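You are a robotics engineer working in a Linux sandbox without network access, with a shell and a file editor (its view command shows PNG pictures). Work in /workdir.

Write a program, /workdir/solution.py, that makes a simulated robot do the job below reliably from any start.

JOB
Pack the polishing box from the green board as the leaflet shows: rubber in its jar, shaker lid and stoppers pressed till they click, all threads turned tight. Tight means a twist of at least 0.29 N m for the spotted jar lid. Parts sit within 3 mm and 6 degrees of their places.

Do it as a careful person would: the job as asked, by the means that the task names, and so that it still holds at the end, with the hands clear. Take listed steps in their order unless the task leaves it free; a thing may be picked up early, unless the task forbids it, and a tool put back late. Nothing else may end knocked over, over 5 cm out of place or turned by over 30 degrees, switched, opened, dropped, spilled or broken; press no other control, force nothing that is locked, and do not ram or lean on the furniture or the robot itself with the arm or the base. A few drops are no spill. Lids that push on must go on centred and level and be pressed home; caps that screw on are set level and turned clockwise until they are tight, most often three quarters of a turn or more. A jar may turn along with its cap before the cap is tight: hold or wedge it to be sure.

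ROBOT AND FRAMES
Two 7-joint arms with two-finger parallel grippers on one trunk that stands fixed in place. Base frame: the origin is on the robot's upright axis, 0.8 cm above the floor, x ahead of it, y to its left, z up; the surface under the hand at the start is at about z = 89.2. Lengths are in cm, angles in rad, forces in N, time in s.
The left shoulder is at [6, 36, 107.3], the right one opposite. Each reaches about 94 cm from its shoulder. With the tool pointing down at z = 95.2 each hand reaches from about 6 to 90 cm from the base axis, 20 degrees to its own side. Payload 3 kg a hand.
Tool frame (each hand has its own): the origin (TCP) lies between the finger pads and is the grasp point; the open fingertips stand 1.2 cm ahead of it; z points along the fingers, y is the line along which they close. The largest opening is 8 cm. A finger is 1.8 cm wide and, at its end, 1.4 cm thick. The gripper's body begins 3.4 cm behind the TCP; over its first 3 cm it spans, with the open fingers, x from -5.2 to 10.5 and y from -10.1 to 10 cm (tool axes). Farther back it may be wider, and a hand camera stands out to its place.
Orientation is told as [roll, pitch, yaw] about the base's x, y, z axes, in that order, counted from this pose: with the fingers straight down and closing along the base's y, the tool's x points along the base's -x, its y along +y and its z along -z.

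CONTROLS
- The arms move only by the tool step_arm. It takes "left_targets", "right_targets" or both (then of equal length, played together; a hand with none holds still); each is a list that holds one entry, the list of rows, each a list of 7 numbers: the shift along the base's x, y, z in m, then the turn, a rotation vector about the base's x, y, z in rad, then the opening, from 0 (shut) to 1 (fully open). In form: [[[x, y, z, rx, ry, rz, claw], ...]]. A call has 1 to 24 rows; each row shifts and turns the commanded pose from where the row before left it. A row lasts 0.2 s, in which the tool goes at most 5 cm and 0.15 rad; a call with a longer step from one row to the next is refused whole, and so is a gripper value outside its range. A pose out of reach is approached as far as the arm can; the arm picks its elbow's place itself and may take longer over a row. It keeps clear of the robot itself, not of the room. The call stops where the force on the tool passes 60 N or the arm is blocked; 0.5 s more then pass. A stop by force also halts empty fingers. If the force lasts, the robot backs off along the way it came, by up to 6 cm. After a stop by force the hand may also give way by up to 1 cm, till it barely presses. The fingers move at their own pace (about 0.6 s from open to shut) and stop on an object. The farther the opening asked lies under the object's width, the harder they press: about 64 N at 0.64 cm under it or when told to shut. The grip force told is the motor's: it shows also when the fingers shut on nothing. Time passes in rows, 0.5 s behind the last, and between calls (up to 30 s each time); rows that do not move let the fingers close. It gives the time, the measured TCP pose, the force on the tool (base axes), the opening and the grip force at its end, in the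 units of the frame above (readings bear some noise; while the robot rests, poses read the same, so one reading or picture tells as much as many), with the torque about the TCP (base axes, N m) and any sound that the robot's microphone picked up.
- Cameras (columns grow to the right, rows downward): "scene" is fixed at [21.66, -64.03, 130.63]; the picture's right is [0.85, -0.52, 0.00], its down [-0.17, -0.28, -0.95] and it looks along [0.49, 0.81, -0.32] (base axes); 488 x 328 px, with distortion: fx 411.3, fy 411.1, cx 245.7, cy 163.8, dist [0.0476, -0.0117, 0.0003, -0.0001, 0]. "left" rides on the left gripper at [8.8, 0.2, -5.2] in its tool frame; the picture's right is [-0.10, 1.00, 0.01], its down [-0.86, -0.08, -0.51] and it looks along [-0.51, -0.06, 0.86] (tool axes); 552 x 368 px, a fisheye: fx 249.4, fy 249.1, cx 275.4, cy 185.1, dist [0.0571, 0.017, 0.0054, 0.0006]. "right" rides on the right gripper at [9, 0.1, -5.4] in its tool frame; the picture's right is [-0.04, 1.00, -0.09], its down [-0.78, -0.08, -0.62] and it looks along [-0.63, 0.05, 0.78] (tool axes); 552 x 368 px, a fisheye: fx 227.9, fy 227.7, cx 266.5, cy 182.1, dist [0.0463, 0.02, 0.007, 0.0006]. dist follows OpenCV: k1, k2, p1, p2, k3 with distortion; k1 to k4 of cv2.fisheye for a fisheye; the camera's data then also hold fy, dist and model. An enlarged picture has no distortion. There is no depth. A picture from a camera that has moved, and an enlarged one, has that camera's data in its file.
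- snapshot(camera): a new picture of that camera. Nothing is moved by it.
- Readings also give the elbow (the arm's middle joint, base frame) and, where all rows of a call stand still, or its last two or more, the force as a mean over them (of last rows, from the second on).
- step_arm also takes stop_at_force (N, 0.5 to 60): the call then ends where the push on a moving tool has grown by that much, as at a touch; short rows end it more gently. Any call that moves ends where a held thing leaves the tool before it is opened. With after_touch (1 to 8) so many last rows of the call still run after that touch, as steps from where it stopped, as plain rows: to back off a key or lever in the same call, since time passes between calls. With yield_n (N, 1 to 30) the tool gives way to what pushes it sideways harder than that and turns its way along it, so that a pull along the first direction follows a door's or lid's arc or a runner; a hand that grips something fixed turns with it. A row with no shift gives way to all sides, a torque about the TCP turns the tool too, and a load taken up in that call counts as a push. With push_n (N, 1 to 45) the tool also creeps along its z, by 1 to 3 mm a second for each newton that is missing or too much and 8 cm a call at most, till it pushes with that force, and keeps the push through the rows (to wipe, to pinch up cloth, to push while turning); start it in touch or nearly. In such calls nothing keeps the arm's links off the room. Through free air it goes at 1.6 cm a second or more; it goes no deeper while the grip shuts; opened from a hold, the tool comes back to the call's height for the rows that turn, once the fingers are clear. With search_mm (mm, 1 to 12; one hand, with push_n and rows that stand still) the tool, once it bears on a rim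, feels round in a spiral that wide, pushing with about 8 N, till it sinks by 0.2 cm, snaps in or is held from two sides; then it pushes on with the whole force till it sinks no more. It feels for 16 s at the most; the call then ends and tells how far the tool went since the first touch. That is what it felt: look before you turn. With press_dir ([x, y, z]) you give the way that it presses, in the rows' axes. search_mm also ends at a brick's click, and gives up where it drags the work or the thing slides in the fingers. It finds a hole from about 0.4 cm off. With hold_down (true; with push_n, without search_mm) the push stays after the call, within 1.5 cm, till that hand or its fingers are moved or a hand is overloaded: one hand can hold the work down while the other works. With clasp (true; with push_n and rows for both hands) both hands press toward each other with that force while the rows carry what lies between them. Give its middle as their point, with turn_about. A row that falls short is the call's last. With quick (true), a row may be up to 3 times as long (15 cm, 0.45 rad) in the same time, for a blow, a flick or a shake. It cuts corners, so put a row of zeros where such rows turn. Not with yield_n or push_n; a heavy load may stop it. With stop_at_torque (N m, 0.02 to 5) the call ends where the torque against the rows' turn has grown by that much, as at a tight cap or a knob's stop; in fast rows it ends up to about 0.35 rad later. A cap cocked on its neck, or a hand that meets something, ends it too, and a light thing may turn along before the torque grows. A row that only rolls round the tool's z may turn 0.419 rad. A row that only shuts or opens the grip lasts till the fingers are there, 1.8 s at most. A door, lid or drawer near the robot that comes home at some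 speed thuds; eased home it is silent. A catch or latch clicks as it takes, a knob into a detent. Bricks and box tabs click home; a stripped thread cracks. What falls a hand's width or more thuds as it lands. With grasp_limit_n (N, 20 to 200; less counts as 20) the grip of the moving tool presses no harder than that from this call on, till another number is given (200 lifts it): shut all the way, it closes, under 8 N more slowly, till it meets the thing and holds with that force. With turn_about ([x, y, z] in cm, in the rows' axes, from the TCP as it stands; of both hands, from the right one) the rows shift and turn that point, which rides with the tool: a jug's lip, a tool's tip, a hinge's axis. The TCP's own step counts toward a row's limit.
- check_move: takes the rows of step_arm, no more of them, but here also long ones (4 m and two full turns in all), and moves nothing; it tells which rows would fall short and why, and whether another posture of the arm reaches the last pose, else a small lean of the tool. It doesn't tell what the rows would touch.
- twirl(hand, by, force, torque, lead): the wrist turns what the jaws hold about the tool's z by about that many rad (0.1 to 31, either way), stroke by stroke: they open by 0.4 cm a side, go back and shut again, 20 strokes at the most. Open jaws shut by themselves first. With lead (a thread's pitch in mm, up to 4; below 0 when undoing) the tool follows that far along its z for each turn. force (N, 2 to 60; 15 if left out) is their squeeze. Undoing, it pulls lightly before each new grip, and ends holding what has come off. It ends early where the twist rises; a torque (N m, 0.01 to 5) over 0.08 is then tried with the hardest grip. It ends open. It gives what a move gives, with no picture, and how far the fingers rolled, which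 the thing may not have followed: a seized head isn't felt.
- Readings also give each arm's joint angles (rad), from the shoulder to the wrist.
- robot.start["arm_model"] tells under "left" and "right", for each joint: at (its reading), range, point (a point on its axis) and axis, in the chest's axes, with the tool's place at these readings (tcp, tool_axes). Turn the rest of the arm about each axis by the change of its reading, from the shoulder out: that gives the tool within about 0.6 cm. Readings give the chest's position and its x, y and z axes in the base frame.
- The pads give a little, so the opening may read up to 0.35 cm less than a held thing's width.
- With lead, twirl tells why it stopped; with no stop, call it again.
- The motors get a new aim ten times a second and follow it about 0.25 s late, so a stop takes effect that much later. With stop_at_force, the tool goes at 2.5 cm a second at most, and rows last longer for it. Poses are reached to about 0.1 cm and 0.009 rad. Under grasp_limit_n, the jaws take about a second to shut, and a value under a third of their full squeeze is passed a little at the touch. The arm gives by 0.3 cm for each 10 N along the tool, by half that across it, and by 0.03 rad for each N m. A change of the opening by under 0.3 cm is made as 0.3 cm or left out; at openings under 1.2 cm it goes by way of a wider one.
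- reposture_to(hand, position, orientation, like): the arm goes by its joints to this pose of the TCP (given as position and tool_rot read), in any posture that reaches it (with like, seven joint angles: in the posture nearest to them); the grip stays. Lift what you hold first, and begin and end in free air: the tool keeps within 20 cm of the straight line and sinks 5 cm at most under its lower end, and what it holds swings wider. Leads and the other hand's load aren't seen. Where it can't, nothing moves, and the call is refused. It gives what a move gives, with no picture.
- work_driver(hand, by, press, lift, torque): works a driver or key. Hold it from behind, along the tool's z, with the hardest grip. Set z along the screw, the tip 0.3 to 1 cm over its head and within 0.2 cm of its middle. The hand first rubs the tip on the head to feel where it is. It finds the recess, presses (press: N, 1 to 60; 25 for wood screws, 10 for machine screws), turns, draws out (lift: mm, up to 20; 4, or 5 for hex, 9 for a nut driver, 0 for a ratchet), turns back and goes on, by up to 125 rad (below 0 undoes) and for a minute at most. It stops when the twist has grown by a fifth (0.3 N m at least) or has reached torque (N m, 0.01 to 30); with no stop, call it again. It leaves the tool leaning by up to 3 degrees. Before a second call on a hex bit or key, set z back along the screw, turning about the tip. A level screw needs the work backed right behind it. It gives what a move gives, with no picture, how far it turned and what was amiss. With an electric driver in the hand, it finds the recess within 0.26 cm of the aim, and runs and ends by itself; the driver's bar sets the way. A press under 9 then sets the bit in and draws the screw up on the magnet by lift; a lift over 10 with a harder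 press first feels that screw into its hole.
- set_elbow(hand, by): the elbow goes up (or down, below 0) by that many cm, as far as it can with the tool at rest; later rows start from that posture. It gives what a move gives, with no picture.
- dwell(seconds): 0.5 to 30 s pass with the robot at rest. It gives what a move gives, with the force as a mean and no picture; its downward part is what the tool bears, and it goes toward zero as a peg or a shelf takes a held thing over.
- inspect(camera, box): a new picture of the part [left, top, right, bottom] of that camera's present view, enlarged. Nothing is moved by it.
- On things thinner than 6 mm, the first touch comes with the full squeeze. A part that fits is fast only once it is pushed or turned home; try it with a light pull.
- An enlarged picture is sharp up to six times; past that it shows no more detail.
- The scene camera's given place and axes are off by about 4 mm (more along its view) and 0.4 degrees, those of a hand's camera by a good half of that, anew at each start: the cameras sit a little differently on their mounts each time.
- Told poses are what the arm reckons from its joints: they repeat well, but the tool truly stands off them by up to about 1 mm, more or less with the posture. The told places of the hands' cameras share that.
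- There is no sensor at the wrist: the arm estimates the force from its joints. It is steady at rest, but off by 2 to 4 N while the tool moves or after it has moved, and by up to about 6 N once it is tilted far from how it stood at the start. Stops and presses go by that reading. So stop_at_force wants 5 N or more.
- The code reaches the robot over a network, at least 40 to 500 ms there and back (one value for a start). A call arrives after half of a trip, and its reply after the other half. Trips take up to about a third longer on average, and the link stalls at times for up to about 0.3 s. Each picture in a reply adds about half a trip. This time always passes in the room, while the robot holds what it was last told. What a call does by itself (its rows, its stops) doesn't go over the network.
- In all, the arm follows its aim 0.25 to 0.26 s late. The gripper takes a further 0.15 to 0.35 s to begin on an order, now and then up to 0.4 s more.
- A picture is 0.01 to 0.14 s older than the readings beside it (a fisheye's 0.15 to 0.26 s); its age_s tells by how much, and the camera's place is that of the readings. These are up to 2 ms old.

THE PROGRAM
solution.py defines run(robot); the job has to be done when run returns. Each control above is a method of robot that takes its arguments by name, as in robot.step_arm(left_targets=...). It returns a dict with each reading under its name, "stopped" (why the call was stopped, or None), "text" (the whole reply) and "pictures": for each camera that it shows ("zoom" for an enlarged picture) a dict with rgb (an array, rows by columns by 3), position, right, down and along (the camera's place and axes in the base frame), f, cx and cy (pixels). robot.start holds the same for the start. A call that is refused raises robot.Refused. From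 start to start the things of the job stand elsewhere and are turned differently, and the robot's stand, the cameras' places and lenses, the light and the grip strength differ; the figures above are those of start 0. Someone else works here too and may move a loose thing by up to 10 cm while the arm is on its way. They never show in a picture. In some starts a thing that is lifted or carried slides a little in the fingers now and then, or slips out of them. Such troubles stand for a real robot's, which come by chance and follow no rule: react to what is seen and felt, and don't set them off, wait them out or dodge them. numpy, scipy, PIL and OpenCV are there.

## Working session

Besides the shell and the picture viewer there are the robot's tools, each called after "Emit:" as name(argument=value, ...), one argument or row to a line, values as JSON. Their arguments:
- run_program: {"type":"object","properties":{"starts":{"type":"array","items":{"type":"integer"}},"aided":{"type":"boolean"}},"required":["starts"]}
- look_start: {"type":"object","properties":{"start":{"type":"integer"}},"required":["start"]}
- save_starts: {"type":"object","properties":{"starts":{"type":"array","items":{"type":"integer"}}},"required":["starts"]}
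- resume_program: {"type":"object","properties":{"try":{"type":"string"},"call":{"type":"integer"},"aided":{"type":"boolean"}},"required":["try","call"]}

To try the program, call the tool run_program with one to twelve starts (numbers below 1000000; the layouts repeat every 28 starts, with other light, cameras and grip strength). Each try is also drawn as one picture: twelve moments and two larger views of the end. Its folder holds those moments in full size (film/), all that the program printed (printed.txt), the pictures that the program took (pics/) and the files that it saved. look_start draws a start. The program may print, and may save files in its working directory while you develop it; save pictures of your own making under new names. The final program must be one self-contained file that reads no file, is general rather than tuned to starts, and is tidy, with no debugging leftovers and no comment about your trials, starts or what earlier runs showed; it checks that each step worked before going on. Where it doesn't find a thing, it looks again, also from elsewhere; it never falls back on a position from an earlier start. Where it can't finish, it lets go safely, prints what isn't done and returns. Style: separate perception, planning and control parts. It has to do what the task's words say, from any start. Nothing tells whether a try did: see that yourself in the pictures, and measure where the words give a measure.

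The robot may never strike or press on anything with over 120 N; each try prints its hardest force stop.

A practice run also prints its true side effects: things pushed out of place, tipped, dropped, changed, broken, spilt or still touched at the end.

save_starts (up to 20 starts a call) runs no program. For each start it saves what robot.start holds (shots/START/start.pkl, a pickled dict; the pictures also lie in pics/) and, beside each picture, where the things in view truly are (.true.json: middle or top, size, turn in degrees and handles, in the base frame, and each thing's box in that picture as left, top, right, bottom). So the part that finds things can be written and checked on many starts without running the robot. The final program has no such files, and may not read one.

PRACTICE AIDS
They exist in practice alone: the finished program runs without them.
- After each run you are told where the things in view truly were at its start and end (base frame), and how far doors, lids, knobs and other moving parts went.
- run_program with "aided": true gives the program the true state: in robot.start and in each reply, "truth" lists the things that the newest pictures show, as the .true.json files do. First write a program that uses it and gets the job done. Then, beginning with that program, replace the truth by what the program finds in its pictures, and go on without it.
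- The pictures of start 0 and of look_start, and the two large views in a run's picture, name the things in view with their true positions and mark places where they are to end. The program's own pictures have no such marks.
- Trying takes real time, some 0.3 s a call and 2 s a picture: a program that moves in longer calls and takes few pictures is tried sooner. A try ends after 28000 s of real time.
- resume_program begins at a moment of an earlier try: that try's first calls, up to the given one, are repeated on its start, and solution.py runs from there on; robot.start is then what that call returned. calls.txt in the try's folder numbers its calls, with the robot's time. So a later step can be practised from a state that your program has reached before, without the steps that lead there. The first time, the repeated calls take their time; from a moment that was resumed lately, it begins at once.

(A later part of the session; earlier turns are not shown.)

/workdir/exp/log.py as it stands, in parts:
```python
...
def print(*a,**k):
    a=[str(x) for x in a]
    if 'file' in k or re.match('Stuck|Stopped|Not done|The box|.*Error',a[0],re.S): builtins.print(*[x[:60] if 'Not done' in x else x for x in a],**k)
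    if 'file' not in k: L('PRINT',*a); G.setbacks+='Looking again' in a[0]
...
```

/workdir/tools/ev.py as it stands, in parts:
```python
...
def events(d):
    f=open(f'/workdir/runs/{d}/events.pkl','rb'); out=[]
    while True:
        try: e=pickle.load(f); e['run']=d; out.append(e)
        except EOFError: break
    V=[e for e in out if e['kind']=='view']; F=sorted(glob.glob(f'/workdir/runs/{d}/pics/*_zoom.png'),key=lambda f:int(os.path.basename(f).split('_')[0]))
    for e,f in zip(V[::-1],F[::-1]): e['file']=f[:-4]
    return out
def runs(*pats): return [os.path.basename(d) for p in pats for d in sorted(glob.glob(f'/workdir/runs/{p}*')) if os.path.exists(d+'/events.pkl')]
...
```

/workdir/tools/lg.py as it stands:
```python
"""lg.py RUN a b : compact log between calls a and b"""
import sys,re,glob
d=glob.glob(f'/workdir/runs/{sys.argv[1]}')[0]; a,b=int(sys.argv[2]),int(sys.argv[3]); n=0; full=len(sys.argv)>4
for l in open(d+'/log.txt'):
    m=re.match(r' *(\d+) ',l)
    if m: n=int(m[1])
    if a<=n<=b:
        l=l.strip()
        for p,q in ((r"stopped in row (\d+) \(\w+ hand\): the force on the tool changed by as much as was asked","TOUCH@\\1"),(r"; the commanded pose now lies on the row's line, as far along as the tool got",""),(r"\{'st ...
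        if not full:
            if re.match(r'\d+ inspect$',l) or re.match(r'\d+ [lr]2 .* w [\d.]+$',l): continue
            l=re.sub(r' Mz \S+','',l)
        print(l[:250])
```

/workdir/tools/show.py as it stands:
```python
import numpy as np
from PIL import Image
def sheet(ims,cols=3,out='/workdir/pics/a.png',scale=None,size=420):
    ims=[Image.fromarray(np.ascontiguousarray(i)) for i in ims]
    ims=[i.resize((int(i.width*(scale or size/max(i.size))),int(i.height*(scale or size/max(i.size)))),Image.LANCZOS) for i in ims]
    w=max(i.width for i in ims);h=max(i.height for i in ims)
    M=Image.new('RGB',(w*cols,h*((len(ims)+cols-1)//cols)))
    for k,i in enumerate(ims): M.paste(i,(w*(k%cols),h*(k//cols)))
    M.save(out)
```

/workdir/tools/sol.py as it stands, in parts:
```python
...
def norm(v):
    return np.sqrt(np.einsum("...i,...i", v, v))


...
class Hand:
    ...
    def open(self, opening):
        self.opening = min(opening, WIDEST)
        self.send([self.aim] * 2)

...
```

```bash
cd /workdir && cat exp/log.py | head -120; sed -n 1,75p src/76_finish.py
```

```text
# ---- dev harness ----
import pickle,time,traceback,builtins,base64,zlib
cv2.setNumThreads(1)
TN={'stone polish bottle':'polish bottle','stone spirit bottle':'spirit bottle','stone oil bottle':'oil bottle','small rubber jar':'jar','small polishing rubber':'rubber','pumice shaker':'shaker','short polish brush':'brush','small cork block':'cork block','cork stopper':'stopper'}
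class G: log=None; n=0; t=0; truth={}; packer=None; ev=None; depth=0; texts=set(); fresh=[]
def L(*a): print(' '*G.depth+' '.join(str(x) for x in a),file=G.log)
def r2(v,d=2): return [round(float(x),d)+0 for x in v]
def note_truth(T):
    out=[]; G.fresh=T
    for t in T:
        name=TN.get(t['name'],t['name']); c=np.array(t['centre'])
        if name=='stopper':
            old=[k for k in G.truth if k.startswith('stopper')]
            near=[k for k in old if norm(np.array(G.truth[k]['centre'])-c)<1.2]
            gone=[k for k in old if all(norm(np.array(G.truth[k]['centre'])-u['centre'])>=1.2 for u in T if u['name']==t['name'])]
            name=near[0] if near else f'stopper{len(old)}' if len(old)<3 else min(gone or old,key=lambda k:(-G.truth[k].get('moved',0) if G.truth[k].get('moved',0)>G.n-8 else 0,norm(np.array(G.truth[k]['centre'])-c)))
        o=G.truth.get(name); t=dict(t); G.truth[name]=t
        t['ref']=o['ref'] if o else (c,t.get('tilt',0)); t['moved']=o['moved'] if o else 0
        if norm(t['ref'][0]-c)>.15 or abs(t['ref'][1]-t.get('tilt',0))>2:
            t['ref']=(c,t.get('tilt',0)); t['moved']=G.n; out.append(f"{name}@{t['centre']} y{t.get('yaw')} t{t.get('tilt',0)}")
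    return out
def sw(r,h,least=22):
    a=G.packer.body.arms[h]; T=Pose(r[h+'_position'],Rotation.from_euler('xyz',r[h+'_tool_rot']).as_matrix()@DOWN); w=a.postures(*stack([T])).wrist[0]-a.shoulder
    el=np.array(r[h+'_elbow'])-a.shoulder; u=unit(w); el-=u*(el@u); up=unit(Z-u*u[2]); s=np.degrees(np.arctan2(el@np.cross(up,u),el@up))
    return [f"SW{s:.0f} ez{r[h+'_elbow'][2]:.0f} q{r2(r[h+'_joint angles'],1)}"]*int(abs(s)>=least)
class Proxy:
    def __init__(s,r): s.r=r; s.start=r.start; s.Refused=r.Refused
    def __getattr__(s,k):
        def f(**a):
            try: r=getattr(s.r,k)(**a)
            except s.r.Refused as e: G.n+=1; L(G.n,k,'REFUSED',e); raise
            G.n+=1; G.t=r.get('t',G.t); mv=note_truth(r.get('truth') or [])
            if k=='step_arm':
                h='left' if 'left_targets' in a else 'right'; o={x:v for x,v in a.items() if 'targets' not in x and x!='press_dir'}
                extra=[l for l in r['text'].split('\n') if not re.match(r'(t:|left_|right_|chest|left joints|right joints|hardest press|stops so far)',l)]
                L(f"{G.n} {G.t:.0f}s {h[0]}{len(a[h+'_targets'][0])}",r[h+'_position'],r2(r[h+'_tool_rot']),'F',r2(r[h+'_ft_force'],0),'Mz',r[h+'_moment'][2],'w',r[h+'_grip_width'],o or '','|'.join(extra)[:230],*mv,*sw(r,h))
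            elif k in ('set_elbow','reposture_to'): L(G.n,k,r[a['hand']+'_position'],*sw(r,a['hand'],0),*mv,r['stopped'] or '')
            elif k=='check_move':
                if 'every row is in reach' not in r['text']: L(G.n,'check',r['text'][:200].replace('\n','|'))
            else: L(G.n,k,*mv)
            return r
        return f
pp=lambda P:None if P is None else (P.p,P.R)
def state():
    k=G.packer; s=k.scene
    return dict(n=G.n,box=pp(s.box),board=pp(s.board),leaflet=pp(s.leaflet),parts=[(pp(p.pose),bool(p.packed)) for p in s.parts],done=[STEPS.index(x) for x in s.done],
      hands={n:(pp(h.aim),h.opening,pp(h.lens_offset)) for n,h in k.body.hands.items()},truth=dict(G.truth),gains={n:h.gains for n,h in k.body.hands.items()})
def event(kind,**a): pickle.dump(dict(kind=kind,**state(),**a),G.ev); G.ev.flush()
def err(part,pose=None):
    pose=pose or part.pose
    if pose is None: return f'{part.kind.name}: none'
    T=[t for n,t in G.truth.items() if n.rstrip('012')==part.kind.name]; s=f'{part.kind.name}: {r2(pose.p)} tilt {np.degrees(angle_between(pose.axis,Z)):.0f}'
    if T: t=min(T,key=lambda t:norm(pose.p-t['centre'])); s+=f" err {r2(pose.p-t['centre'])} true tilt {t.get('tilt',0)}"
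    return s
def hook(cls,name,before=None,after=None):
    f=getattr(cls,name) if cls else globals()[name]
    def g(*a,**k):
        if before: L('>',name,before(*a,**k))
        G.depth+=1; G.stack.append(name)
        try: r=f(*a,**k)
        except Setback as e: L('!',name,e); raise
        finally: G.depth-=1; G.stack.pop()
        if after: L('<',name,after(r,*a,**k))
        return r
    setattr(cls,name,g) if cls else globals().__setitem__(name,g)
MAXSET=7; G.setbacks=0; G.stack=[]; G.carry=None
lean=lambda P:int(np.degrees(angle_between(P.axis,-Z))+.5)*(1 if P.R[2,0]>=0 else -1)
def _adv(k,p):
    if G.setbacks>=MAXSET: raise Setback('dev limit')
    event('advance',clutter=k.scene.clutter.astype(np.float32),readings={x:v for x,v in k.body.hands['left'].readings.items() if x!='pictures'}); return f'=========== {[s.name for s in p]} call {G.n} t {G.t:.0f} cpu {time.process_time():.0f}'
def _run(c):
    G.carry=c; m=c.move; return f'{err(c.part)} {c.hand.name} leans {[lean(r.tool) for r in m.reaches]} w {m.grasp.width if m.grasp else "DRAG"} at {m.grasp and r2(m.grasp.tool.p)} cost {m.cost:.1f} to {r2(m.seat.pose.p)} {"SEAT" if m.seat.step else "rest"}'
def _pic(v,h,*a):
    c=G.carry; event('view',hand=h.name,tool=pp(v.tool),opening=v.opening,scale=v.scale,stack=list(G.stack),part=c and c.scene.parts.index(c.part),held=c and pp(getattr(c,"held",None)),step=c and c.move.seat.step and STEPS.index(c.move.seat.step))
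_p=Hand.picture
def _picture(h,*a): v=_p(h,*a); _pic(v,h); return v
Hand.picture=_picture
hook(Packer,'advance',_adv)
hook(Carry,'run',_run,lambda r,c:err(c.part))
hook(Drag,'run',_run,lambda r,c:err(c.part))
hook(Carry,'take',None,lambda r,c:err(c.part))
hook(Carry,'regard',None,lambda v,c,*a:err(c.part,c.hand.pose*c.held)+f' match {Finder(c.scene,c.part,[v],True).match(v.tool*c.held):.2f}')
hook(Carry,'lower',lambda c,s,p,*_:r2(p.p),lambda r,c,s,p,*_:f'{r} left {c.hand.pose.p[2]-p.p[2]:.2f}')
hook(Carry,'set_aside',lambda c:'')
hook(None,'sighted_place',None,lambda r,sc,s,v:r2(r.p-s.pose.p))
hook(Lookout,'locate',lambda l,p:err(p),lambda r,l,p:err(p))
hook(Lookout,'follow_box',None,lambda r,l:f"{r2(l.scene.box.p)} true {G.truth.get('fitted polishing box',{}).get('centre')} board {r2(l.scene.board.apply(.2*Y))} true {G.truth.get('baize work board',{}).get('centre')}")
hook(Closer,'tighten',None,lambda r,c,*w:f"{r and round(r,2)} {r2(w[0],0)} rel {G.truth and (G.truth['spotted jar lid']['yaw']-G.truth['jar']['yaw'])%360}")
hook(Closer,'take_lid',None,lambda r,c:f"grip {r[0].reading('grip_force')}")
hook(Lookout,'review',lambda l:'')
hook(Lookout,'confirm',None,lambda r,l,p,*a:err(p))
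hook(Finder,'shows_down',None,lambda r,f,s,*_:f'{r} '+(f.kind.name+' ')*('review' in G.stack)+str(r2([f.match(f.fit(f.part.pose.shifted(z*Z),(.1,.1,.1,.02,.02,.02))) for z in (0,s)])))
hook(Lookout,'survey',None,lambda r,l,*a:'\n'.join([f"box {r2(l.scene.box.p)} {np.degrees(heading_of(l.scene.box.R[:,0])):.1f} true {[(t['centre'],t['yaw']) for n,t in G.truth.items() if 'box' in n]} clutter {len(l.scene.clutter)}"]+[err(p) for p in l.scene.parts]))
for n in ('press','screw'): hook(Closer,n,lambda c:err(c.part),lambda r,c:f'{r} '+err(c.part))
def print(*a,**k):
    a=[str(x) for x in a]
    if 'file' in k or re.match('Stuck|Stopped|Not done|The box|.*Error',a[0],re.S): builtins.print(*[x[:60] if 'Not done' in x else x for x in a],**k)
    if 'file' not in k: L('PRINT',*a); G.setbacks+='Looking again' in a[0]
_i=Packer.__init__
def _init(k,robot):
    _i(k,robot); G.packer=k
    if RESUME:
        S=RESUME; P=lambda x:x and Pose(*x); s=k.scene; s.board=P(S.get('board',S['box'])); s.box,s.leaflet,s.clutter=P(S['box']),P(S['leaflet']),S['clutter'].astype(float); G.n=S['n']; G.truth=S['truth']
        for p,(a,b) in zip(s.parts,S['parts']): p.pose=P(a); p.packed=min((x for x in STEPS if x.kind is p.kind),key=lambda x:norm((s.box*x.place).p-p.pose.p)) if b else None
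        for n,h in k.body.hands.items(): a,h.opening,o=S['hands'][n]; h.aim,h.lens_offset=P(a),P(o); h.readings.update(S['readings']); h.gains=S.get('gains',{}).get(n,h.gains)
        k.lookout.survey=lambda *a:None
        if S.get('count'):
            adv=k.advance; left=[S['count']]
            def limited(p):
                if not left[0]: raise Setback('enough')
                left[0]-=1; return adv(p)
            k.advance=limited
Packer.__init__=_init
RESUME=None
_main=run
def run(robot):
    G.log=open('log.txt','w',buffering=1); G.ev=open('events.pkl','wb'); p=Proxy(robot)
    if RESUME: p.start=RESUME['start']
    else: note_truth(robot.start.get('truth') or [])
    pickle.dump(dict(p.start),open('start.pkl','wb'))


TIGHT, PRESS = 0.29, 45.0
RUN_DOWN, NOTCH, ROCK, MOST_TILT, SLIP = 4.9, 0.04, 0.025, 0.32, 0.8


class Closer:
    """Presses or screws home a part that has been set on its host."""

    def __init__(self, body, scene, part):
        self.body, self.scene, self.part = body, scene, part

    def approach(self, plans, opening):
        """Hovers over the first of the plans, each a hand and its poses, that the arm can carry out."""
        for name, poses in sorted(plans, key=lambda plan: self.body.hands[plan[0]].is_parked):
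            hand = self.body.choose(name)
            hand.opening = opening
            legs = self.body.way(hand, poses[0].shifted(1.6 * Z))
            if hand.reaches(*legs, poses):
                hand.go(sum(legs, []), rest=1)
                hand.settle(poses[0].shifted(1.6 * Z), 0.08)
                return hand, poses
        raise Setback(f"no hand gets at the {self.part.kind.name}")

    def press(self):
        """Presses with the shut fingers till the part has clicked."""
        hand, _ = self.approach(presses(self.scene, self.body.arms, self.part), 0.0)
        if not 0.2 < hand.feel(-2.4 * Z, 1.1, 1.6) < 1.25:
            raise Setback(f"the {self.part.kind.name} is not on its place")
        clicked = False
        for force in (25, PRESS, PRESS, *[None] * 6):
            if clicked or norm(hand.force) > 52:
                break
            if force:
                hand.push(force)
            else:
                hand.send([hand.aim.shifted(-0.12 * Z)] * 2)
            clicked = self.body.heard_click()
        hand.follow([hand.aim.shifted(3 * Z)], 0.7)
        if not clicked:
            raise Setback(f"the {self.part.kind.name} did not click")

    def screw(self):
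        """Runs the lid down its thread, then tightens it till the twist is high enough."""
        turned = 0.0
        while turned < RUN_DOWN:
            hand, room = self.take_lid()
            while turned < RUN_DOWN and room >= 2 * STROKE:
                self.twist(hand, 2 * STROKE, 5, push_n=18, press_dir=[0, 0, -1])
                turned, room = turned + 2 * STROKE, room - 2 * STROKE
            self.leave_lid(hand)
        twists = [0.0]
        for push in (25, 16, 30, 20):
            twists.append(self.tighten(-push * Z))
            if twists[-1] > 1.6 * TIGHT or min(twists[-2:]) > 1.3 * TIGHT:
                return
        raise Setback(f"the {self.part.kind.name} did not get tight")

    def tighten(self, force):
        """Wedges the jar in its pocket and turns the lid on, notch by notch; gives the twist felt."""
        hand, room = self.take_lid()
        before, lowest, twists = hand.twist, hand.pose.p[2] - SLIP, []
        self.wedge(hand, force, lowest)
        while len(twists) < min(room / NOTCH, 20) and hand.pose.p[2] > lowest:
            twists.append(self.twist(hand, NOTCH, 2))
            if np.mean(twists[-2:]) - before > 2 * TIGHT:
                break
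        held = hand.pose.p[2] > lowest
        after = self.leave_lid(hand)
        return np.mean(twists[-2:]) - (before + after) / 2 if held else 0.0

    def wedge(self, hand, force, lowest):
        """Tilts the jar under this force till it binds in its pocket: along the jaws, toward the middle of the box."""
        way = turn(-4 * NOTCH * Z) @ hand.pose.R[:, 1]
        axis, moments = np.cross(Z, way) * np.sign(way @ (self.scene.box.p - hand.pose.p)), []
```

```bash
cd /workdir && cat > exp/rel2.py <<'EOF'
from ev import *
for d in ['046_start169','046_start173','045_start166','043_start156','041_start144','040_start136','046_start168']:
    out=[]
    for e in events(d):
        if 'jar' in e['truth'] and 'spotted jar lid' in e['truth']:
            j,l=e['truth']['jar'],e['truth']['spotted jar lid']
            if norm(np.subtract(l['centre'],j['centre'])[:2])<.6:
                x=(int(j['yaw']),int(l['yaw']),round(l['centre'][2]-j['centre'][2],1))
                if not out or out[-1][1:]!=x: out.append((e['n'],*x))
    print(d,out,'from hover',((out[0][2]-out[0][1])-(out[-1][2]-out[-1][1]))%360)
EOF
./py exp/rel2.py; grep -h "^ *BOX \[" runs/046_start169/log.txt runs/045_start166/log.txt runs/046_start168/log.txt runs/046_start174/log.txt
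```

```text
046_start169 [(118, -178, -63, 6.6), (122, -178, -63, 5.0), (130, -161, -60, 3.4), (200, 131, -24, 3.1), (398, 130, -25, 3.1)] from hover 270
046_start173 [(112, 141, 35, 6.5), (114, 141, 35, 5.0), (122, 154, 36, 3.4), (195, 102, 87, 3.1)] from hover 269
045_start166 [(103, -2, 175, 6.5), (107, -2, 175, 4.9), (112, -2, 175, 3.3), (176, -32, -119, 3.0)] from hover 264
043_start156 [(167, 64, 0, 6.4), (169, 64, 0, 5.0), (174, 64, 0, 3.3), (241, 27, 61, 3.0)] from hover 262
041_start144 [(174, 81, 59, 6.4), (179, 81, 59, 4.9), (187, 90, 59, 3.3), (260, 36, 103, 3.0)] from hover 271
040_start136 [(122, 129, -113, 6.5), (124, 129, -113, 4.9), (132, 138, -112, 3.3), (206, 90, -62, 3.0)] from hover 270
046_start168 [(113, -123, 26, 6.6), (115, -123, 26, 5.1), (121, -123, 26, 3.4), (288, 110, -11, 3.1), (359, 109, -12, 3.1)] from hover 270
  BOX [0.3, 0.29, 0.37, 0.34, 0.46, 0.35, 0.36, 0.47, 0.39, 0.24, 0.38, 0.45, 0.46, 0.33, 0.57, 0.68, 1.17]
  BOX [0.38, 0.4, 0.46, 0.5]
  BOX [-0.06, 0.03, 0.11, 0.13, 0.08, 0.09, 0.18, 0.17, 0.45, 0.47, 0.4, 0.36, 0.23, 0.14, -0.0, -0.05, -0.02, 0.14, 0.1, 0.19]
  BOX [0.43, 0.36, 0.47, 0.58, 0.5, 0.54, 0.5, 0.18, -0.13, -0.17, -0.05, 0.15, 0.23, 0.34, 0.38, 0.46, 0.58, 0.47, 0.51, 0.19]
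  BOX [-0.0, 0.11, 0.15, 0.2, 0.33, 0.31, 0.33, 0.48, 0.55, 0.73, 0.77]
  BOX [-0.14, -0.09, -0.08, -0.02, 0.03, 0.04, 0.11, 0.17, 0.27, 0.29, 0.11, 0.63, 1.33]
```

```bash
cd /workdir && ./py tools/lg.py 045_start166 104 176 full | cut -c1-215; echo; ./py tools/lg.py 043_start156 168 241 full | cut -c1-200 | grep -v "SW[0-9-]* ez" | tail -48
```

```text
104 l5 [61.79,21.29,102.08] [0,0.01,-1.09] F [1,1,0] Mz 0.11 w 5.47   spotted jar lid@[61.8,21.3,101.1] y175 t1
105 l2 [61.66,21.36,102.1] [-0.01,0,-1.09] F [0,-1,-1] Mz 0.06 w 5.47   spotted jar lid@[61.6,21.3,101.1] y175 t0
106 l2 [61.68,21.27,101.97] [0,0.01,-1.09] F [0,1,0] Mz 0.02 w 5.47   spotted jar lid@[61.7,21.2,101] y175 t1
107 inspect
< regard spotted jar lid: [61.67,21.3,101.05] tilt 0 err [-0.03,0.1,0.05] tt 1 match 0.80
< sighted_place [0.07,0.01,0]
> lower [61.69,21.32,100.44]
108 l18 [61.74,21.27,100.48] [0,0,-1.09] F [2,2,2] Mz 0.03 w 5.47 sf TOUCH@13 spotted jar lid@[61.7,21.3,99.5] y175 t1
< lower True left 0.04
109 l2 [61.74,21.27,100.48] [0,0,-1.09] F [2,0,1] Mz 0.05 w 7.47
110 l3 [61.68,21.3,102.5] [0,0,-1.09] F [2,0,-2] Mz -0.04 w 7.47
111 l2 [61.69,21.3,106.01] [0,0,-1.09] F [0,2,-2] Mz -0.03 w 7.47
< run spotted jar lid: [61.61,21.33,99.52] tilt 0 err [-0.09,0.03,0.12] tt 0
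112 inspect
< shows_down True [1.22,0.43]
< confirm spotted jar lid: [61.61,21.33,99.52] tilt 0 err [-0.09,0.03,0.12] tt 0
> advance =========== [spotted jar lid] call 112 t 220 cpu 47
> screw spotted jar lid: [61.61,21.33,99.52] tilt 0 err [-0.09,0.03,0.12] tt 0
114 l24 [61.69,21.37,106.08] [-0.01,0,1.17] F [1,1,-2] Mz -0.03 w 7.47
115 l6 [61.66,21.33,102.06] [0,0,1.46] F [-1,1,-1] Mz 0.03 w 7.47
116 l7 [61.7,21.29,100.52] [0,0,1.46] F [0,1,2] Mz 0.07 w 7.47 sf
117 l3 [61.7,21.28,100.53] [0,0,1.46] F [0,2,2] Mz 0.08 w 5.5 {grasp_limit_n: 200}
< take_lid grip 49.6
118 l5 [61.72,21.26,100.49] [0,0,0.96] F [-3,1,17] Mz 0.06 w 5.5 {push_n: 18}
119 l5 [61.7,21.28,100.44] [0,-0.01,0.46] F [0,4,22] Mz 0.03 w 5.5 {push_n: 18}
120 l5 [61.68,21.29,100.41] [0,-0.01,-0.04] F [0,1,17] Mz 0.1 w 5.5 {push_n: 18}  spotted jar lid@[61.7,21.3,99.3] y89 t0
121 l5 [61.75,21.27,100.38] [0,-0.01,-0.54] F [0,3,16] Mz 0.01 w 5.5 {push_n: 18}
122 l5 [61.76,21.26,100.35] [0.01,-0.01,-1.04] F [-1,2,20] Mz -0.05 w 5.5 {push_n: 18}  jar@[61.8,21.3,96.1] y-6 t0
123 l5 [61.72,21.24,100.34] [0.01,0,-1.54] F [-1,1,20] Mz 0.01 w 5.5 {push_n: 18}
124 l5 [61.7,21.26,100.3] [0.02,0,-2.04] F [-1,2,16] Mz 0.04 w 5.5 {push_n: 18}
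125 l5 [61.75,21.26,100.25] [0.01,0.01,-2.54] F [1,-1,17] Mz 0.07 w 5.5 {push_n: 18}
126 l5 [61.73,21.2,100.23] [0.01,0.02,-3.04] F [-1,-1,20] Mz 0.2 w 5.5 {push_n: 18}
127 l5 [61.78,21.21,100.22] [0,0.03,2.75] F [1,1,20] Mz 0.23 w 5.5 {push_n: 18}  spotted jar lid@[61.7,21.2,99.1] y-111 t0
128 l2 [61.78,21.22,100.22] [0,0.02,2.74] F [2,0,10] Mz 0.04 w 5.5
129 l2 [61.77,21.23,100.22] [0,0.02,2.74] F [0,0,8] Mz 0 w 5.5
130 l2 [61.77,21.23,100.23] [0,0.02,2.74] F [1,1,1] Mz -0.01 w 7.4   rubber@[61.7,21.3,95.8] y-173 t0
131 l4 [61.75,21.36,102.37] [-0.01,0.02,2.74] F [-1,1,-1] Mz -0.06 w 7.4
133 l24 [61.69,21.36,106.02] [0.01,0,-1.43] F [0,1,1] Mz -0.05 w 7.4
134 l24 [61.73,21.38,106.09] [0,0,0.88] F [0,1,0] Mz 0.05 w 7.4
135 l9 [61.74,21.28,102.08] [0,0,1.46] F [0,1,2] Mz -0.08 w 7.4
136 l2 [61.62,21.36,102.06] [0,0,1.46] F [-1,2,1] Mz -0.02 w 7.4
137 l7 [61.64,21.34,100.46] [0,0,1.45] F [1,2,0] Mz -0.11 w 7.4 sf
138 l3 [61.64,21.34,100.49] [0,0,1.45] F [1,2,0] Mz -0.12 w 5.47 {grasp_limit_n: 200}  jar@[61.6,21.3,96.1] y-33 t0 spotted jar lid@[61.6,21.3,99.2] y-110 t0
< take_lid grip 50.1
139 l2 [61.65,21.35,100.47] [0,0.01,1.45] F [-1,1,13] Mz -0.12 w 5.47
140 l2 [61.66,21.35,100.47] [0,0.01,1.45] F [-3,2,20] Mz -0.15 w 5.47
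141 l2 [61.64,21.36,100.47] [0,0.01,1.45] F [0,1,24] Mz -0.15 w 5.47
142 l2 [61.73,21.36,100.48] [0.01,0,1.45] F [-1,-1,26] Mz -0.13 w 5.47
143 l2 [61.88,21.3,100.5] [0.03,0,1.45] F [-4,2,23] Mz -0.07 w 5.47   jar@[61.8,21.3,96.1] y-33 t1 spotted jar lid@[61.8,21.3,99.2] y-111 t1
144 l2 [61.84,21.33,100.49] [0.02,0,1.45] F [0,0,24] Mz -0.14 w 5.47
145 l2 [62,21.28,100.53] [0.04,-0.01,1.45] F [0,0,25] Mz -0.11 w 5.47
146 l2 [62.14,21.19,100.57] [0.07,-0.01,1.46] F [-1,-2,24] Mz -0.14 w 5.47   jar@[61.9,21.3,96.2] y-33 t4 rubber@[61.9,21.2,95.9] y-172 t4 spotted jar lid@[62,21.2,99.2] y-110 t4
147 l2 [62.3,21.15,100.62] [0.09,-0.01,1.46] F [-2,-4,26] Mz -0.13 w 5.47   spotted jar lid@[62.2,21.2,99.3] y-110 t5
148 l2 [62.29,21.15,100.62] [0.09,-0.01,1.45] F [0,-2,25] Mz -0.2 w 5.47
149 l2 [62.42,21.12,100.64] [0.12,-0.02,1.45] F [0,1,25] Mz -0.13 w 5.47
150 l2 [62.55,21.08,100.66] [0.14,-0.02,1.45] F [2,1,27] Mz -0.03 w 5.47   jar@[61.9,21.2,96.3] y-33 t8 rubber@[61.9,21.2,96] y-172 t8 spotted jar lid@[62.3,21.1,99.3] y-110 t8
151 l2 [62.68,21.06,100.68] [0.17,-0.02,1.45] F [-1,2,28] Mz 0.02 w 5.47   spotted jar lid@[62.5,21.1,99.4] y-110 t9
152 l2 [62.82,21.03,100.69] [0.18,-0.03,1.46] F [-3,0,26] Mz 0.06 w 5.47
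153 l2 [62.88,20.98,100.7] [0.2,-0.04,1.45] F [-3,1,29] Mz 0.22 w 5.47   jar@[62,21.2,96.4] y-33 t11 rubber@[62,21.1,96.1] y-172 t11
154 l2 [62.89,20.99,100.71] [0.2,-0.04,1.45] F [2,0,24] Mz 0.22 w 5.47
155 l2 [62.96,20.96,100.72] [0.21,-0.04,1.46] F [0,-1,23] Mz 0.13 w 5.47   spotted jar lid@[62.7,21,99.4] y-110 t12
156 l2 [62.99,20.97,100.62] [0.25,-0.04,1.45] F [-5,2,25] Mz 0.29 w 5.5
157 l2 [62.98,20.98,100.62] [0.25,-0.04,1.46] F [2,1,25] Mz 0.32 w 5.5
158 l2 [63.01,20.97,100.59] [0.27,-0.05,1.46] F [-2,0,22] Mz 0.1 w 5.5
159 l2 [63.02,20.97,100.59] [0.27,-0.05,1.45] F [1,-1,24] Mz 0.28 w 5.5
< wedge BOX -16 [-0.06,-1.23,0.28] [1,-1,24] [63.02,20.97,100.59]
160 l2 [63.03,20.98,100.58] [0.27,-0.04,1.42] F [2,1,24] Mz 0.35 w 5.5
161 l2 [63.03,20.98,100.58] [0.27,-0.03,1.38] F [2,0,22] Mz 0.35 w 5.5
162 l2 [63.03,20.98,100.58] [0.27,-0.02,1.35] F [2,0,26] Mz 0.44 w 5.5
163 l2 [63.03,20.97,100.58] [0.27,-0.01,1.3] F [0,-2,26] Mz 0.48 w 5.5
164 l2 [62.63,21.1,100.54] [0.2,-0.01,1.3] F [7,0,22] Mz 0.11 w 5.5   spotted jar lid@[62.4,21.2,99.4] y-118 t9
165 l2 [62.71,21.09,100.54] [0.21,0,1.29] F [2,0,22] Mz 0.06 w 5.5
166 l2 [62.72,21.09,100.54] [0.21,0,1.29] F [2,0,19] Mz 0.08 w 5.5
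167 l2 [62.14,21.26,100.45] [0.13,0,1.29] F [3,-1,19] Mz -0.05 w 5.5   jar@[61.8,21.3,96.2] y-33 t4 rubber@[61.8,21.3,96] y-172 t4 spotted jar lid@[62,21.3,99.3] y-119 t5
168 l2 [61.65,21.37,100.35] [0.05,0,1.29] F [0,-3,18] Mz 0.04 w 5.5   jar@[61.6,21.4,96.1] y-33 t1 rubber@[61.6,21.3,95.8] y-172 t1 spotted jar lid@[61.6,21.4,99.2] y-119 t1
169 l2 [61.63,21.37,100.35] [0.05,0,1.29] F [2,-2,11] Mz 0.01 w 5.5
170 l2 [61.67,21.36,100.35] [0.05,0,1.29] F [0,0,8] Mz 0.01 w 5.5
171 l2 [61.67,21.37,100.35] [0.05,0,1.29] F [1,0,-1] Mz 0.03 w 7.4
172 l4 [61.67,21.38,102.48] [0.05,0,1.29] F [0,2,-1] Mz 0 w 7.4
< tighten 0.53 [0,0,-25] rel 273
BOX [0.38,0.4,0.46,0.5]
< screw None spotted jar lid: [61.61,21.33,99.52] tilt 0 err [0.01,-0.07,0.42] tt 0
174 l24 [54.83,15.56,118.87] [0.16,-0.18,-0.71] F [1,0,-1] Mz 0.02 w 0
175 l1 [54.84,15.56,118.87] [0.16,-0.18,-0.71] F [1,0,-1] Mz 0.01 w 0
176 inspect

198 r2 [61.96,-11.21,103.63] [0,0,-2.58] F [-2,-1,0] Mz -0.15 w 7.37
199 r7 [62.02,-11.29,102.02] [0,0,-2.58] F [-2,0,1] Mz 0.01 w 7.37 sf
200 r3 [61.96,-11.29,102.01] [0,0.01,-2.58] F [0,0,0] Mz -0.07 w 5.47 {grasp_limit_n: 200}
< take_lid grip 34.9
201 r2 [61.97,-11.28,102] [0,0.01,-2.58] F [-3,-1,12] Mz -0.08 w 5.47
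202 r2 [61.97,-11.26,102] [0,0.02,-2.58] F [-2,-1,19] Mz -0.06 w 5.47
203 r2 [61.95,-11.27,102] [0,0.02,-2.58] F [0,1,24] Mz -0.06 w 5.47
204 r2 [61.98,-11.31,102] [-0.01,0.02,-2.58] F [-1,0,24] Mz -0.03 w 5.47   spotted jar lid@[62,-11.3,100.7] y75 t0
205 r2 [62.09,-11.46,102.05] [-0.03,0.03,-2.58] F [-1,2,24] Mz 0.18 w 5.47   rubber@[61.9,-11.4,97.5] y-177 t2 spotted jar lid@[62.1,-11.4,100.8] y75 t2
206 r2 [62.13,-11.62,102.09] [-0.05,0.03,-2.58] F [-4,2,24] Mz 0.09 w 5.47   jar@[62.1,-11.4,97.8] y30 t3
207 r2 [62.11,-11.6,102.09] [-0.05,0.03,-2.58] F [0,1,26] Mz 0.16 w 5.47
208 r2 [62.18,-11.75,102.1] [-0.07,0.04,-2.58] F [0,0,25] Mz 0.16 w 5.47   rubber@[61.9,-11.5,97.6] y-177 t5 spotted jar lid@[62.2,-11.6,100.9] y75 t4
209 r2 [62.18,-11.88,102.15] [-0.1,0.04,-2.58] F [0,2,25] Mz 0.14 w 5.47
210 r2 [62.28,-12.03,102.18] [-0.13,0.05,-2.59] F [1,2,26] Mz 0.13 w 5.47   jar@[62.1,-11.5,97.9] y30 t7 rubber@[61.9,-11.5,97.6] y-177 t8 spotted jar lid@[62.3,-11.8,100.9] y75 t7
211 r2 [62.32,-12.18,102.19] [-0.16,0.05,-2.59] F [-2,2,25] Mz -0.03 w 5.47
212 r2 [62.36,-12.28,102.21] [-0.18,0.05,-2.58] F [-1,1,27] Mz -0.02 w 5.47   jar@[62.1,-11.5,98] y30 t10 rubber@[61.9,-11.6,97.7] y-176 t11 spotted jar lid@[62.3,-12,101] y75 t10
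213 r2 [62.38,-12.4,102.21] [-0.2,0.06,-2.59] F [-2,0,27] Mz -0.07 w 5.47
214 r2 [62.37,-12.44,102.11] [-0.23,0.06,-2.59] F [-1,2,25] Mz -0.09 w 5.47
215 r2 [62.38,-12.47,102.08] [-0.25,0.06,-2.59] F [-3,5,25] Mz -0.01 w 5.51   spotted jar lid@[62.3,-12.2,101] y75 t12
216 r2 [62.37,-12.48,102.08] [-0.25,0.07,-2.59] F [-1,3,25] Mz 0.02 w 5.51
217 r2 [62.38,-12.54,102.08] [-0.27,0.07,-2.59] F [1,1,23] Mz 0.08 w 5.51
218 r2 [62.37,-12.59,101.97] [-0.31,0.07,-2.59] F [-2,4,23] Mz 0.17 w 5.51
219 r2 [62.36,-12.59,101.97] [-0.31,0.07,-2.59] F [0,3,25] Mz 0.11 w 5.51
< wedge BOX 18 [-0.54,-0.02,0.11] [0,3,25] [62.36,-12.59,101.97]
220 r2 [62.35,-12.58,101.96] [-0.31,0.07,-2.62] F [1,2,24] Mz 0.23 w 5.51
221 r2 [62.35,-12.56,101.94] [-0.32,0.05,-2.66] F [-3,1,24] Mz 0.35 w 5.51
222 r2 [62.35,-12.54,101.92] [-0.32,0.04,-2.69] F [-3,1,24] Mz 0.17 w 5.51
223 r2 [62.35,-12.54,101.9] [-0.32,0.03,-2.73] F [-2,2,24] Mz 0.32 w 5.55
224 r2 [62.34,-12.54,101.89] [-0.32,0.01,-2.77] F [-3,2,24] Mz 0.23 w 5.55
225 r2 [62.35,-12.53,101.89] [-0.32,0,-2.81] F [-2,2,24] Mz 0.49 w 5.55
226 r2 [62.34,-12.51,101.88] [-0.32,-0.01,-2.85] F [-2,5,23] Mz 0.47 w 5.55
227 r2 [62.17,-12.07,101.8] [-0.25,-0.01,-2.86] F [-3,2,21] Mz 0.06 w 5.55   jar@[62.1,-11.4,97.9] y26 t7 rubber@[61.9,-11.4,97.6] y179 t8 spotted jar lid@[62.2,-11.8,100.9] y60 t7
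228 r2 [62.14,-12.07,101.8] [-0.24,-0.01,-2.86] F [0,2,22] Mz 0.09 w 5.55
229 r2 [62.15,-12.08,101.8] [-0.24,-0.01,-2.86] F [1,1,17] Mz 0.16 w 5.55
230 r2 [61.96,-11.58,101.73] [-0.17,-0.01,-2.86] F [-1,1,15] Mz -0.09 w 5.55   jar@[62,-11.2,97.8] y26 t3 rubber@[61.8,-11.3,97.5] y179 t3 spotted jar lid@[62,-11.4,100.8] y60 t3
231 r2 [61.88,-11.17,101.65] [-0.1,-0.01,-2.87] F [0,0,14] Mz 0.12 w 5.55   jar@[61.9,-11.1,97.7] y26 t1 rubber@[61.7,-11.1,97.4] y179 t0 spotted jar lid@[61.9,-11,100.7] y60 t1
232 r2 [61.88,-11.15,101.65] [-0.1,-0.01,-2.86] F [0,0,17] Mz 0.05 w 5.55
233 r2 [61.7,-10.75,101.81] [-0.02,0,-2.86] F [-2,-1,20] Mz -0.03 w 5.55   jar@[61.9,-11,97.8] y26 t6 rubber@[61.7,-11.1,97.6] y179 t5 spotted jar lid@[61.8,-10.7,100.9] y60 t6
234 r2 [61.66,-10.77,101.83] [-0.01,0,-2.86] F [0,1,10] Mz -0.08 w 5.55
235 r2 [61.65,-10.75,101.84] [-0.01,0,-2.86] F [0,0,7] Mz -0.06 w 5.55
236 r2 [61.66,-10.76,101.85] [-0.01,0,-2.86] F [-3,-1,-3] Mz -0.04 w 7.45   jar@[62.1,-11.3,97.7] y27 t0 rubber@[61.8,-11.4,97.4] y-178 t1 spotted jar lid@[62.1,-11.3,100.7] y61 t0
237 r4 [61.46,-10.8,103.67] [-0.01,-0.01,-2.86] F [-1,1,-3] Mz -0.13 w 7.45
< tighten 0.57 [0,0,-25] rel 34
BOX [0.22,0.35,0.2,0.34,0.26,0.53,0.5]
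< screw None spotted jar lid: [61.98,-11.25,101.06] tilt 0 err [-0.12,0.05,0.36] tt 0
239 r24 [54.45,-19.44,118.35] [-0.18,-0.07,1.29] F [-2,-2,-3] Mz 0.05 w 0
240 r9 [52.44,-21.71,120.78] [-0.16,-0.2,0.71] F [0,1,-2] Mz -0.08 w 0
241 inspect
```

```bash
cd /workdir && cat > exp/tw.py <<'EOF'
from ev import *
import re
for d in runs(*sys.argv[1:]):
    try: txt=open(f'runs/{d}/log.txt').read()
    except OSError: continue
    hov=None
    for e in events(d):
        T=e['truth']
        if 'jar' in T and 'spotted jar lid' in T:
            j,l=T['jar'],T['spotted jar lid']
            if norm(np.subtract(l['centre'],j['centre'])[:2])<.8 and l['centre'][2]-j['centre'][2]>4: hov=l['yaw']-j['yaw']
    if hov is None: continue
    for m in re.finditer(r"Mz (\S+) w [^\n]*\n *< take_lid grip (\S+)\n((?:(?!take_lid).)*?)< wedge BOX (\S+) \[([^\]]*)\].*?Mz (\S+) w [^\n]*\n[^\n]*\n *< tighten (\S+) \[[^\]]*\] rel (\S+)\n *BOX (\[[^\]]*\])",txt,re.S):
        b=float(m[1]); tw=eval(m[9])
        print(d[:3]+'_'+d[9:],'g%.0f'%float(m[2]),'t'+m[4].lstrip('-'),'b',int(100*b),'a',int(100*float(m[6])),'w',int(100*eval(m[5])[2]),'->',int((hov-float(m[8]))%360),'|',*[int(100*x) for x in tw])
EOF
for r in 036 037 038 040 041 043 045 046; do ./py exp/tw.py $r; done
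```

```text
036_100 g46 t13 b 9 a 8 w 12 -> 269 | 28 34 38 47 49 59 65 57 53 83
036_101 g65 t16 b 0 a -1 w 7 -> 269 | 27 33 30 35 28 38 47 49 42 39 60 77
036_102 g40 t13 b 11 a 10 w 0 -> 270 | 39 44 40 79 56 59 83
036_103 g58 t14 b 28 a 9 w -18 -> 271 | 14 14 18 15 26 27 26 34 39 38 36 46 94 101
036_104 g35 t10 b 17 a 6 w 6 -> 271 | 13 17 27 27 32 37 46 50 38 47 52 46 56 52 53 46 56 67 80 108
036_105 g40 t15 b 21 a 1 w 23 -> 271 | 28 35 31 41 34 99 60
036_106 g35 t18 b -15 a -11 w -1 -> 253 |
036_106 g35 t17 b 2 a -6 w -10 -> 270 | 20 17 12 28 15 22 14 27 28 37 27 41 48 53 51 63 68
036_88 g43 t10 b 14 a 4 w 8 -> 270 | 39 10 7 0 27 19 21 18 14 20 25 22 47 56 70 65 62 40 39 28
036_88 g43 t15 b 11 a 20 w -6 -> 270 | 13 16 22 9 6 24 17 3 30 55 46 54 43 27 11 11 24 17 21 35
036_88 g43 t14 b 0 a 18 w 28 -> 271 | 106
036_96 g48 t12 b 7 a -17 w -11 -> 270 | 6 5 16 11 18 6 3 10 15 14 26 26 24 21 21 19 17 26 28 45
036_96 g48 t11 b -9 a -11 w -1 -> 270 | 79
036_97 g54 t9 b 2 a 9 w 10 -> 270 | 12 22 22 20 14 21 22 56 46 27 30 17 37 27 16 4 -2 9 25 19
036_97 g56 t9 b 0 a 11 w 15 -> 270 | 56 54 32 28 25 32 21 5 1 14 40 60 71
036_98 g42 t10 b 17 a 7 w 14 -> 270 | 18 16 12 30 32 23 35 44 45 52 56 98
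036_99 g34 t18 b 13 a -3 w 24 -> 251 |
036_99 g34 t17 b 12 a 10 w 6 -> 270 | 11 26 30 27 45 45 35 43 35 28 62 35 35 42 45 40 32 47 44 37
036_99 g34 t16 b 10 a 6 w 17 -> 271 |
036_99 g34 t17 b 10 a 26 w 21 -> 270 | 48 49 34 48 54 51 53 47 70 46 44 41 39 36 32 43 67 55 51 48
036_99 g34 t15 b 3 a 24 w 70 -> 270 | 68
037_107 g65 t13 b -6 a 9 w 16 -> 271 | 44 37 45 38 43 45 34 38 40 35 61 59
037_108 g60 t14 b -6 a -17 w -3 -> 270 | 36 46 39 36 118
037_109 g65 t10 b 12 a 9 w 10 -> 270 | 28 19 22 28 37 23 33 27 36 33 19 33 33 44 38 36 25 23 28 61
037_109 g66 t11 b 10 a 10 w 15 -> 270 | 92
037_110 g47 t13 b 27 a 0 w 31 -> 270 | 31 42 48 57 53 61 66 63 66 131
037_111 g51 t12 b 31 a 16 w 20 -> 270 | 56 75 66 62 54 78 90 109
037_112 g33 t16 b 3 a 0 w 4 -> 270 | 31 33 31 38 47 50 54 50 54 59 67
037_113 g31 t18 b 28 a 19 w 12 -> 262 | 21 28 42 41 28 33 28 34 39 34 32 32 35 38 40 34 35 17 28 40
037_113 g31 t13 b 18 a 3 w -12 -> 270 | 33 41 43 41 53 96 67
037_114 g50 t12 b -2 a -23 w 2 -> 271 | 5 -7 0 11 9 65 69
037_115 g45 t12 b -5 a -5 w -22 -> 274 | 7 15 18 25 27 24 27 18 25 24 20 45 82
037_85 g62 t17 b 8 a 4 w 21 -> 270 | 35 18 31 27 28 41 43 28 36 41 67 93
037_96 g48 t11 b -14 a -12 w -4 -> 267 | 21 20 12 16 21 17 24 9 -1 15 30 18 33 24 12 24 14 28 30 20
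037_96 g48 t11 b 4 a -7 w -5 -> 270 | 34 35 48 35 28 17 -3 24 16 9 5 40 61 94
037_98 g42 t11 b 12 a 5 w -16 -> 270 | 1 8 16 28 33 32 28 25 27 43 43 48 44 46 48 81 83
038_116 g41 t10 b -25 a -24 w -15 -> 258 |
038_116 g41 t14 b -17 a -6 w -44 -> 269 | 9 14 30 34 31 26 33 56
038_117 g56 t16 b 4 a 2 w 4 -> 269 | 27 28 22 27 88 134
038_118 g40 t16 b -2 a 31 w 0 -> 271 | 27 24 23 35 49 44 49 40 56 48 47 50 79
038_119 g66 t16 b 4 a -5 w -4 -> 270 | 11 16 26 15 38 31 28 70 122
038_120 g38 t17 b 2 a -4 w 11 -> 270 | 15 17 13 15 16 16 20 19 30 25 18 13 12 18 19 18 8 21 26 28
038_120 g38 t18 b 0 a -13 w -5 -> 271 | 21 24 22 36 40 44 63 60
038_121 g45 t17 b 3 a -4 w -21 -> 271 | 11 24 23 19 18 12 37 91
038_122 g41 t15 b 27 a 14 w 8 -> 270 | 15 28 25 27 28 24 45 54 41 33 30 103 123
038_123 g39 t17 b 31 a 10 w 21 -> 272 | 48 52 53 62 68 75 80 80 77 71 85 94
038_124 g50 t10 b 12 a 10 w 11 -> 270 | 37 33 45 37 40 40 35 48 42 60 53 37 75 78
038_125 g65 t12 b 13 a 6 w 28 -> 269 | 34 38 46 47 43 40 38 65 106
038_126 g38 t11 b 10 a 10 w -3 -> 270 | 49 81 74
038_127 g42 t12 b 13 a 3 w -32 -> 270 | -2 0 12 19 24 18 13 20 9 18 22 34 28 43 64 97
040_128 g49 t13 b 11 a -15 w 3 -> 269 | 33 22 24 36 17 23 36 42 18 53 63 40 52 49 52 52 50 61 68 76
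040_129 g53 t17 b -16 a -5 w -12 -> 270 | 5 3 9 9 -1 -3 8 2 19 19 14 24 38 37 28 24 15 -19 -11 0
040_129 g54 t11 b -20 a -20 w -24 -> 270 | 28 21 49 26 16 21 16 27 18 15 13 1 -17 -8 -2 2 -21 -13 -16 -13
040_129 g54 t13 b -30 a -23 w -18 -> 270 | 37
040_130 g63 t12 b 24 a 21 w 9 -> 273 | 18 21 31 43 44 28 39 44 55 65 87 87
040_131 g59 t14 b -15 a -14 w -35 -> 268 | -3 -2 1 5 24 -5 14 18 17 19 30 55 85
040_132 g52 t14 b -3 a -1 w -15 -> 270 | 1 10 -3 0 0 9 13 8 5 6 10 35 25 50 68
040_133 g31 t16 b 7 a 4 w 38 -> 270 | 34 32 35 34 39 104
040_134 g39 t13 b 6 a 3 w 4 -> 271 | 15 20 32 33 33 34 42 48 46 48 55 50 44 10 -3 8 13 14 5 4
040_134 g40 t17 b 6 a -13 w 12 -> 270 | 112
040_135 g65 t13 b 10 a 3 w -13 -> 271 | 4 5 17 18 23 20 25 25 28 38 38 36 37 35 69 90
040_136 g53 t16 b 7 a 20 w -2 -> 270 | 28 24 31 53 43 45 52 66 63 62 57 87
040_137 g58 t11 b 2 a 12 w 1 -> 270 | 22 18 20 22 36 37 35 37 43 42 44 48 50 43 46 68 41 49 72
040_138 g60 t16 b -1 a 4 w 3 -> 271 | 22 24 32 28 33 30 49 127
040_139 g47 t17 b 5 a -13 w 10 -> 269 | 25 28 31 36 44 49 45 53 50 39 62 46 40 24 21 26 19 20 19 3
040_139 g46 t13 b 0 a -12 w 42 -> 269 | 98
041_140 g44 t14 b 21 a 11 w 24 -> 272 | 28 33 38 47 46 38 37 33 48 61 48 63 65 62 66 51 36 26 35 21
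041_140 g44 t16 b 39 a 24 w 6 -> 271 | 49 62 75 96 108
041_141 g53 t17 b 22 a -4 w 0 -> 270 | 19 26 28 19 25 32 38 47 53 49 49 59 70 45 69 84 84
041_142 g67 t11 b 8 a -1 w 5 -> 269 | 23 28 18 26 26 28 81 98
041_143 g61 t13 b 28 a 14 w 0 -> 275 | 26 15 32 41 39 34 27 24 49 80 68 81 102
041_144 g55 t14 b -1 a -2 w -13 -> 271 | 5 11 14 13 16 20 26 32 31 33 30 61 141
041_145 g50 t11 b 15 a 1 w -1 -> 269 | 16 27 34 30 25 83 105
041_146 g38 t16 b 25 a 4 w -23 -> 266 | 15 28 24 30 11 33 28 25 35 40 32 28 18 14 45 43 54 48 37 10
041_146 g38 t10 b 26 a 16 w 8 -> 270 | 41 48 76 87 66 42 24 32 41 38 50 96 133
041_147 g48 t15 b 5 a -12 w -4 -> 269 | 18 17 21 31 34 41 51 56 56 55 96
041_148 g49 t13 b 7 a -1 w 18 -> 267 | 25 22 22 23 27 22 18 14 21 10 7 7 6 9 7 18 18 20 16 19
041_148 g49 t11 b -3 a 2 w -2 -> 269 | 31 21 41 25 18 27 32 35 62 77
041_149 g60 t15 b 19 a 4 w -2 -> 271 | 34 33 26 35 30 25 24 57 122
041_150 g59 t16 b -17 a -15 w -11 -> 270 | 10 18 10 16 5 20 14 3 -3 45 51
041_151 g43 t13 b 5 a -9 w 1 -> 270 | 1 5 10 10 15 13 20 16 18 26 74 91
043_155 g50 t16 b 20 a 4 w -24 -> 270 | 26 14 30 32 22 40 36 30 33 40 54 102 126
043_156 g35 t18 b -7 a -4 w 11 -> 262 | 22 35 20 34 26 53 50
043_159 g31 t17 b 25 a 0 w 9 -> 271 | 37 25 23 32 38 36 52 53 35 40 39 53 53 93 78
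043_163 g36 t11 b -1 a 1 w -14 -> 269 | 16 21 21 27 25 26 22 36 47 45 48 47 52 62 68
045_144 g55 t14 b 11 a -13 w -8 -> 270 | 5 12 18 18 23 28 35 38 42 42 50 125
045_146 g38 t16 b 22 a 2 w -5 -> 270 | 32 32 49 47 44 47 31 49 38 37 43 46 40 56 54 79 87
045_156 g35 t18 b 5 a -12 w 5 -> 270 | 34 24 43 36 56 41 28 38 44 35 50 44 36 49 63 86
045_163 g36 t14 b 2 a -4 w -8 -> 270 | 24 21 24 27 32 33 33 36 39 46 43 48 50 77
045_164 g65 t11 b 23 a 15 w 5 -> 270 | 14 20 28 38 44 43 46 51 47 53 56 79 72 50 25 24 44 65 61 56
045_164 g65 t14 b 7 a 3 w -3 -> 271 | 63 92
045_165 g34 t12 b 10 a 0 w 13 -> 270 | 23 19 35 10 30 49 90
045_166 g50 t16 b -12 a 3 w 28 -> 264 | 38 40 46 50
045_167 g64 t10 b 6 a -18 w -3 -> 271 | 15 16 25 24 49 30 44 53 43 47 86
046_167 g64 t9 b -7 a 3 w 2 -> 268 | 27 30 28 31 40 48 50 43 55 63
046_168 g48 t13 b -3 a -10 w -10 -> 270 | -6 3 11 13 8 9 18 17 45 47 40 36 23 14 0 -5 -2 14 10 19
046_168 g48 t14 b 27 a -17 w -3 -> 270 | 43 36 47 57 50 54 50 18 -13 -17 -5 15 23 34 38 46 57 47 51 19
046_168 g48 t12 b 15 a 1 w -33 -> 270 | 0 11 15 20 33 31 33 48 55 73 77
046_169 g41 t10 b 12 a 4 w 0 -> 270 | 30 28 37 34 46 35 36 47 39 24 38 45 46 33 56 68 117
046_170 g30 t17 b 3 a 7 w -12 -> 270 | 26 32 28 42 41 26 20 53 38 40 39 34 41 45 41 39 27 9 14 20
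046_170 g30 t15 b 0 a 5 w -10 -> 270 | 50 72
046_171 g58 t13 b 19 a 14 w 22 -> 269 | 25 28 33 33 42 42 46 55 100
046_172 g35 t15 b 18 a 3 w 6 -> 271 | 11 12 15 18 14 15 17 20 20 28 23 26 30 26 32 44 31 22 30 23
046_172 g35 t15 b 6 a 8 w -15 -> 271 | 49 78 79
046_173 g41 t13 b -11 a -3 w -8 -> 269 | 11 22 11 13 15 19 22 23 64 86
046_174 g62 t14 b -4 a -28 w -23 -> 270 | -14 -9 -8 -2 3 4 11 17 27 28 11 63 133
```

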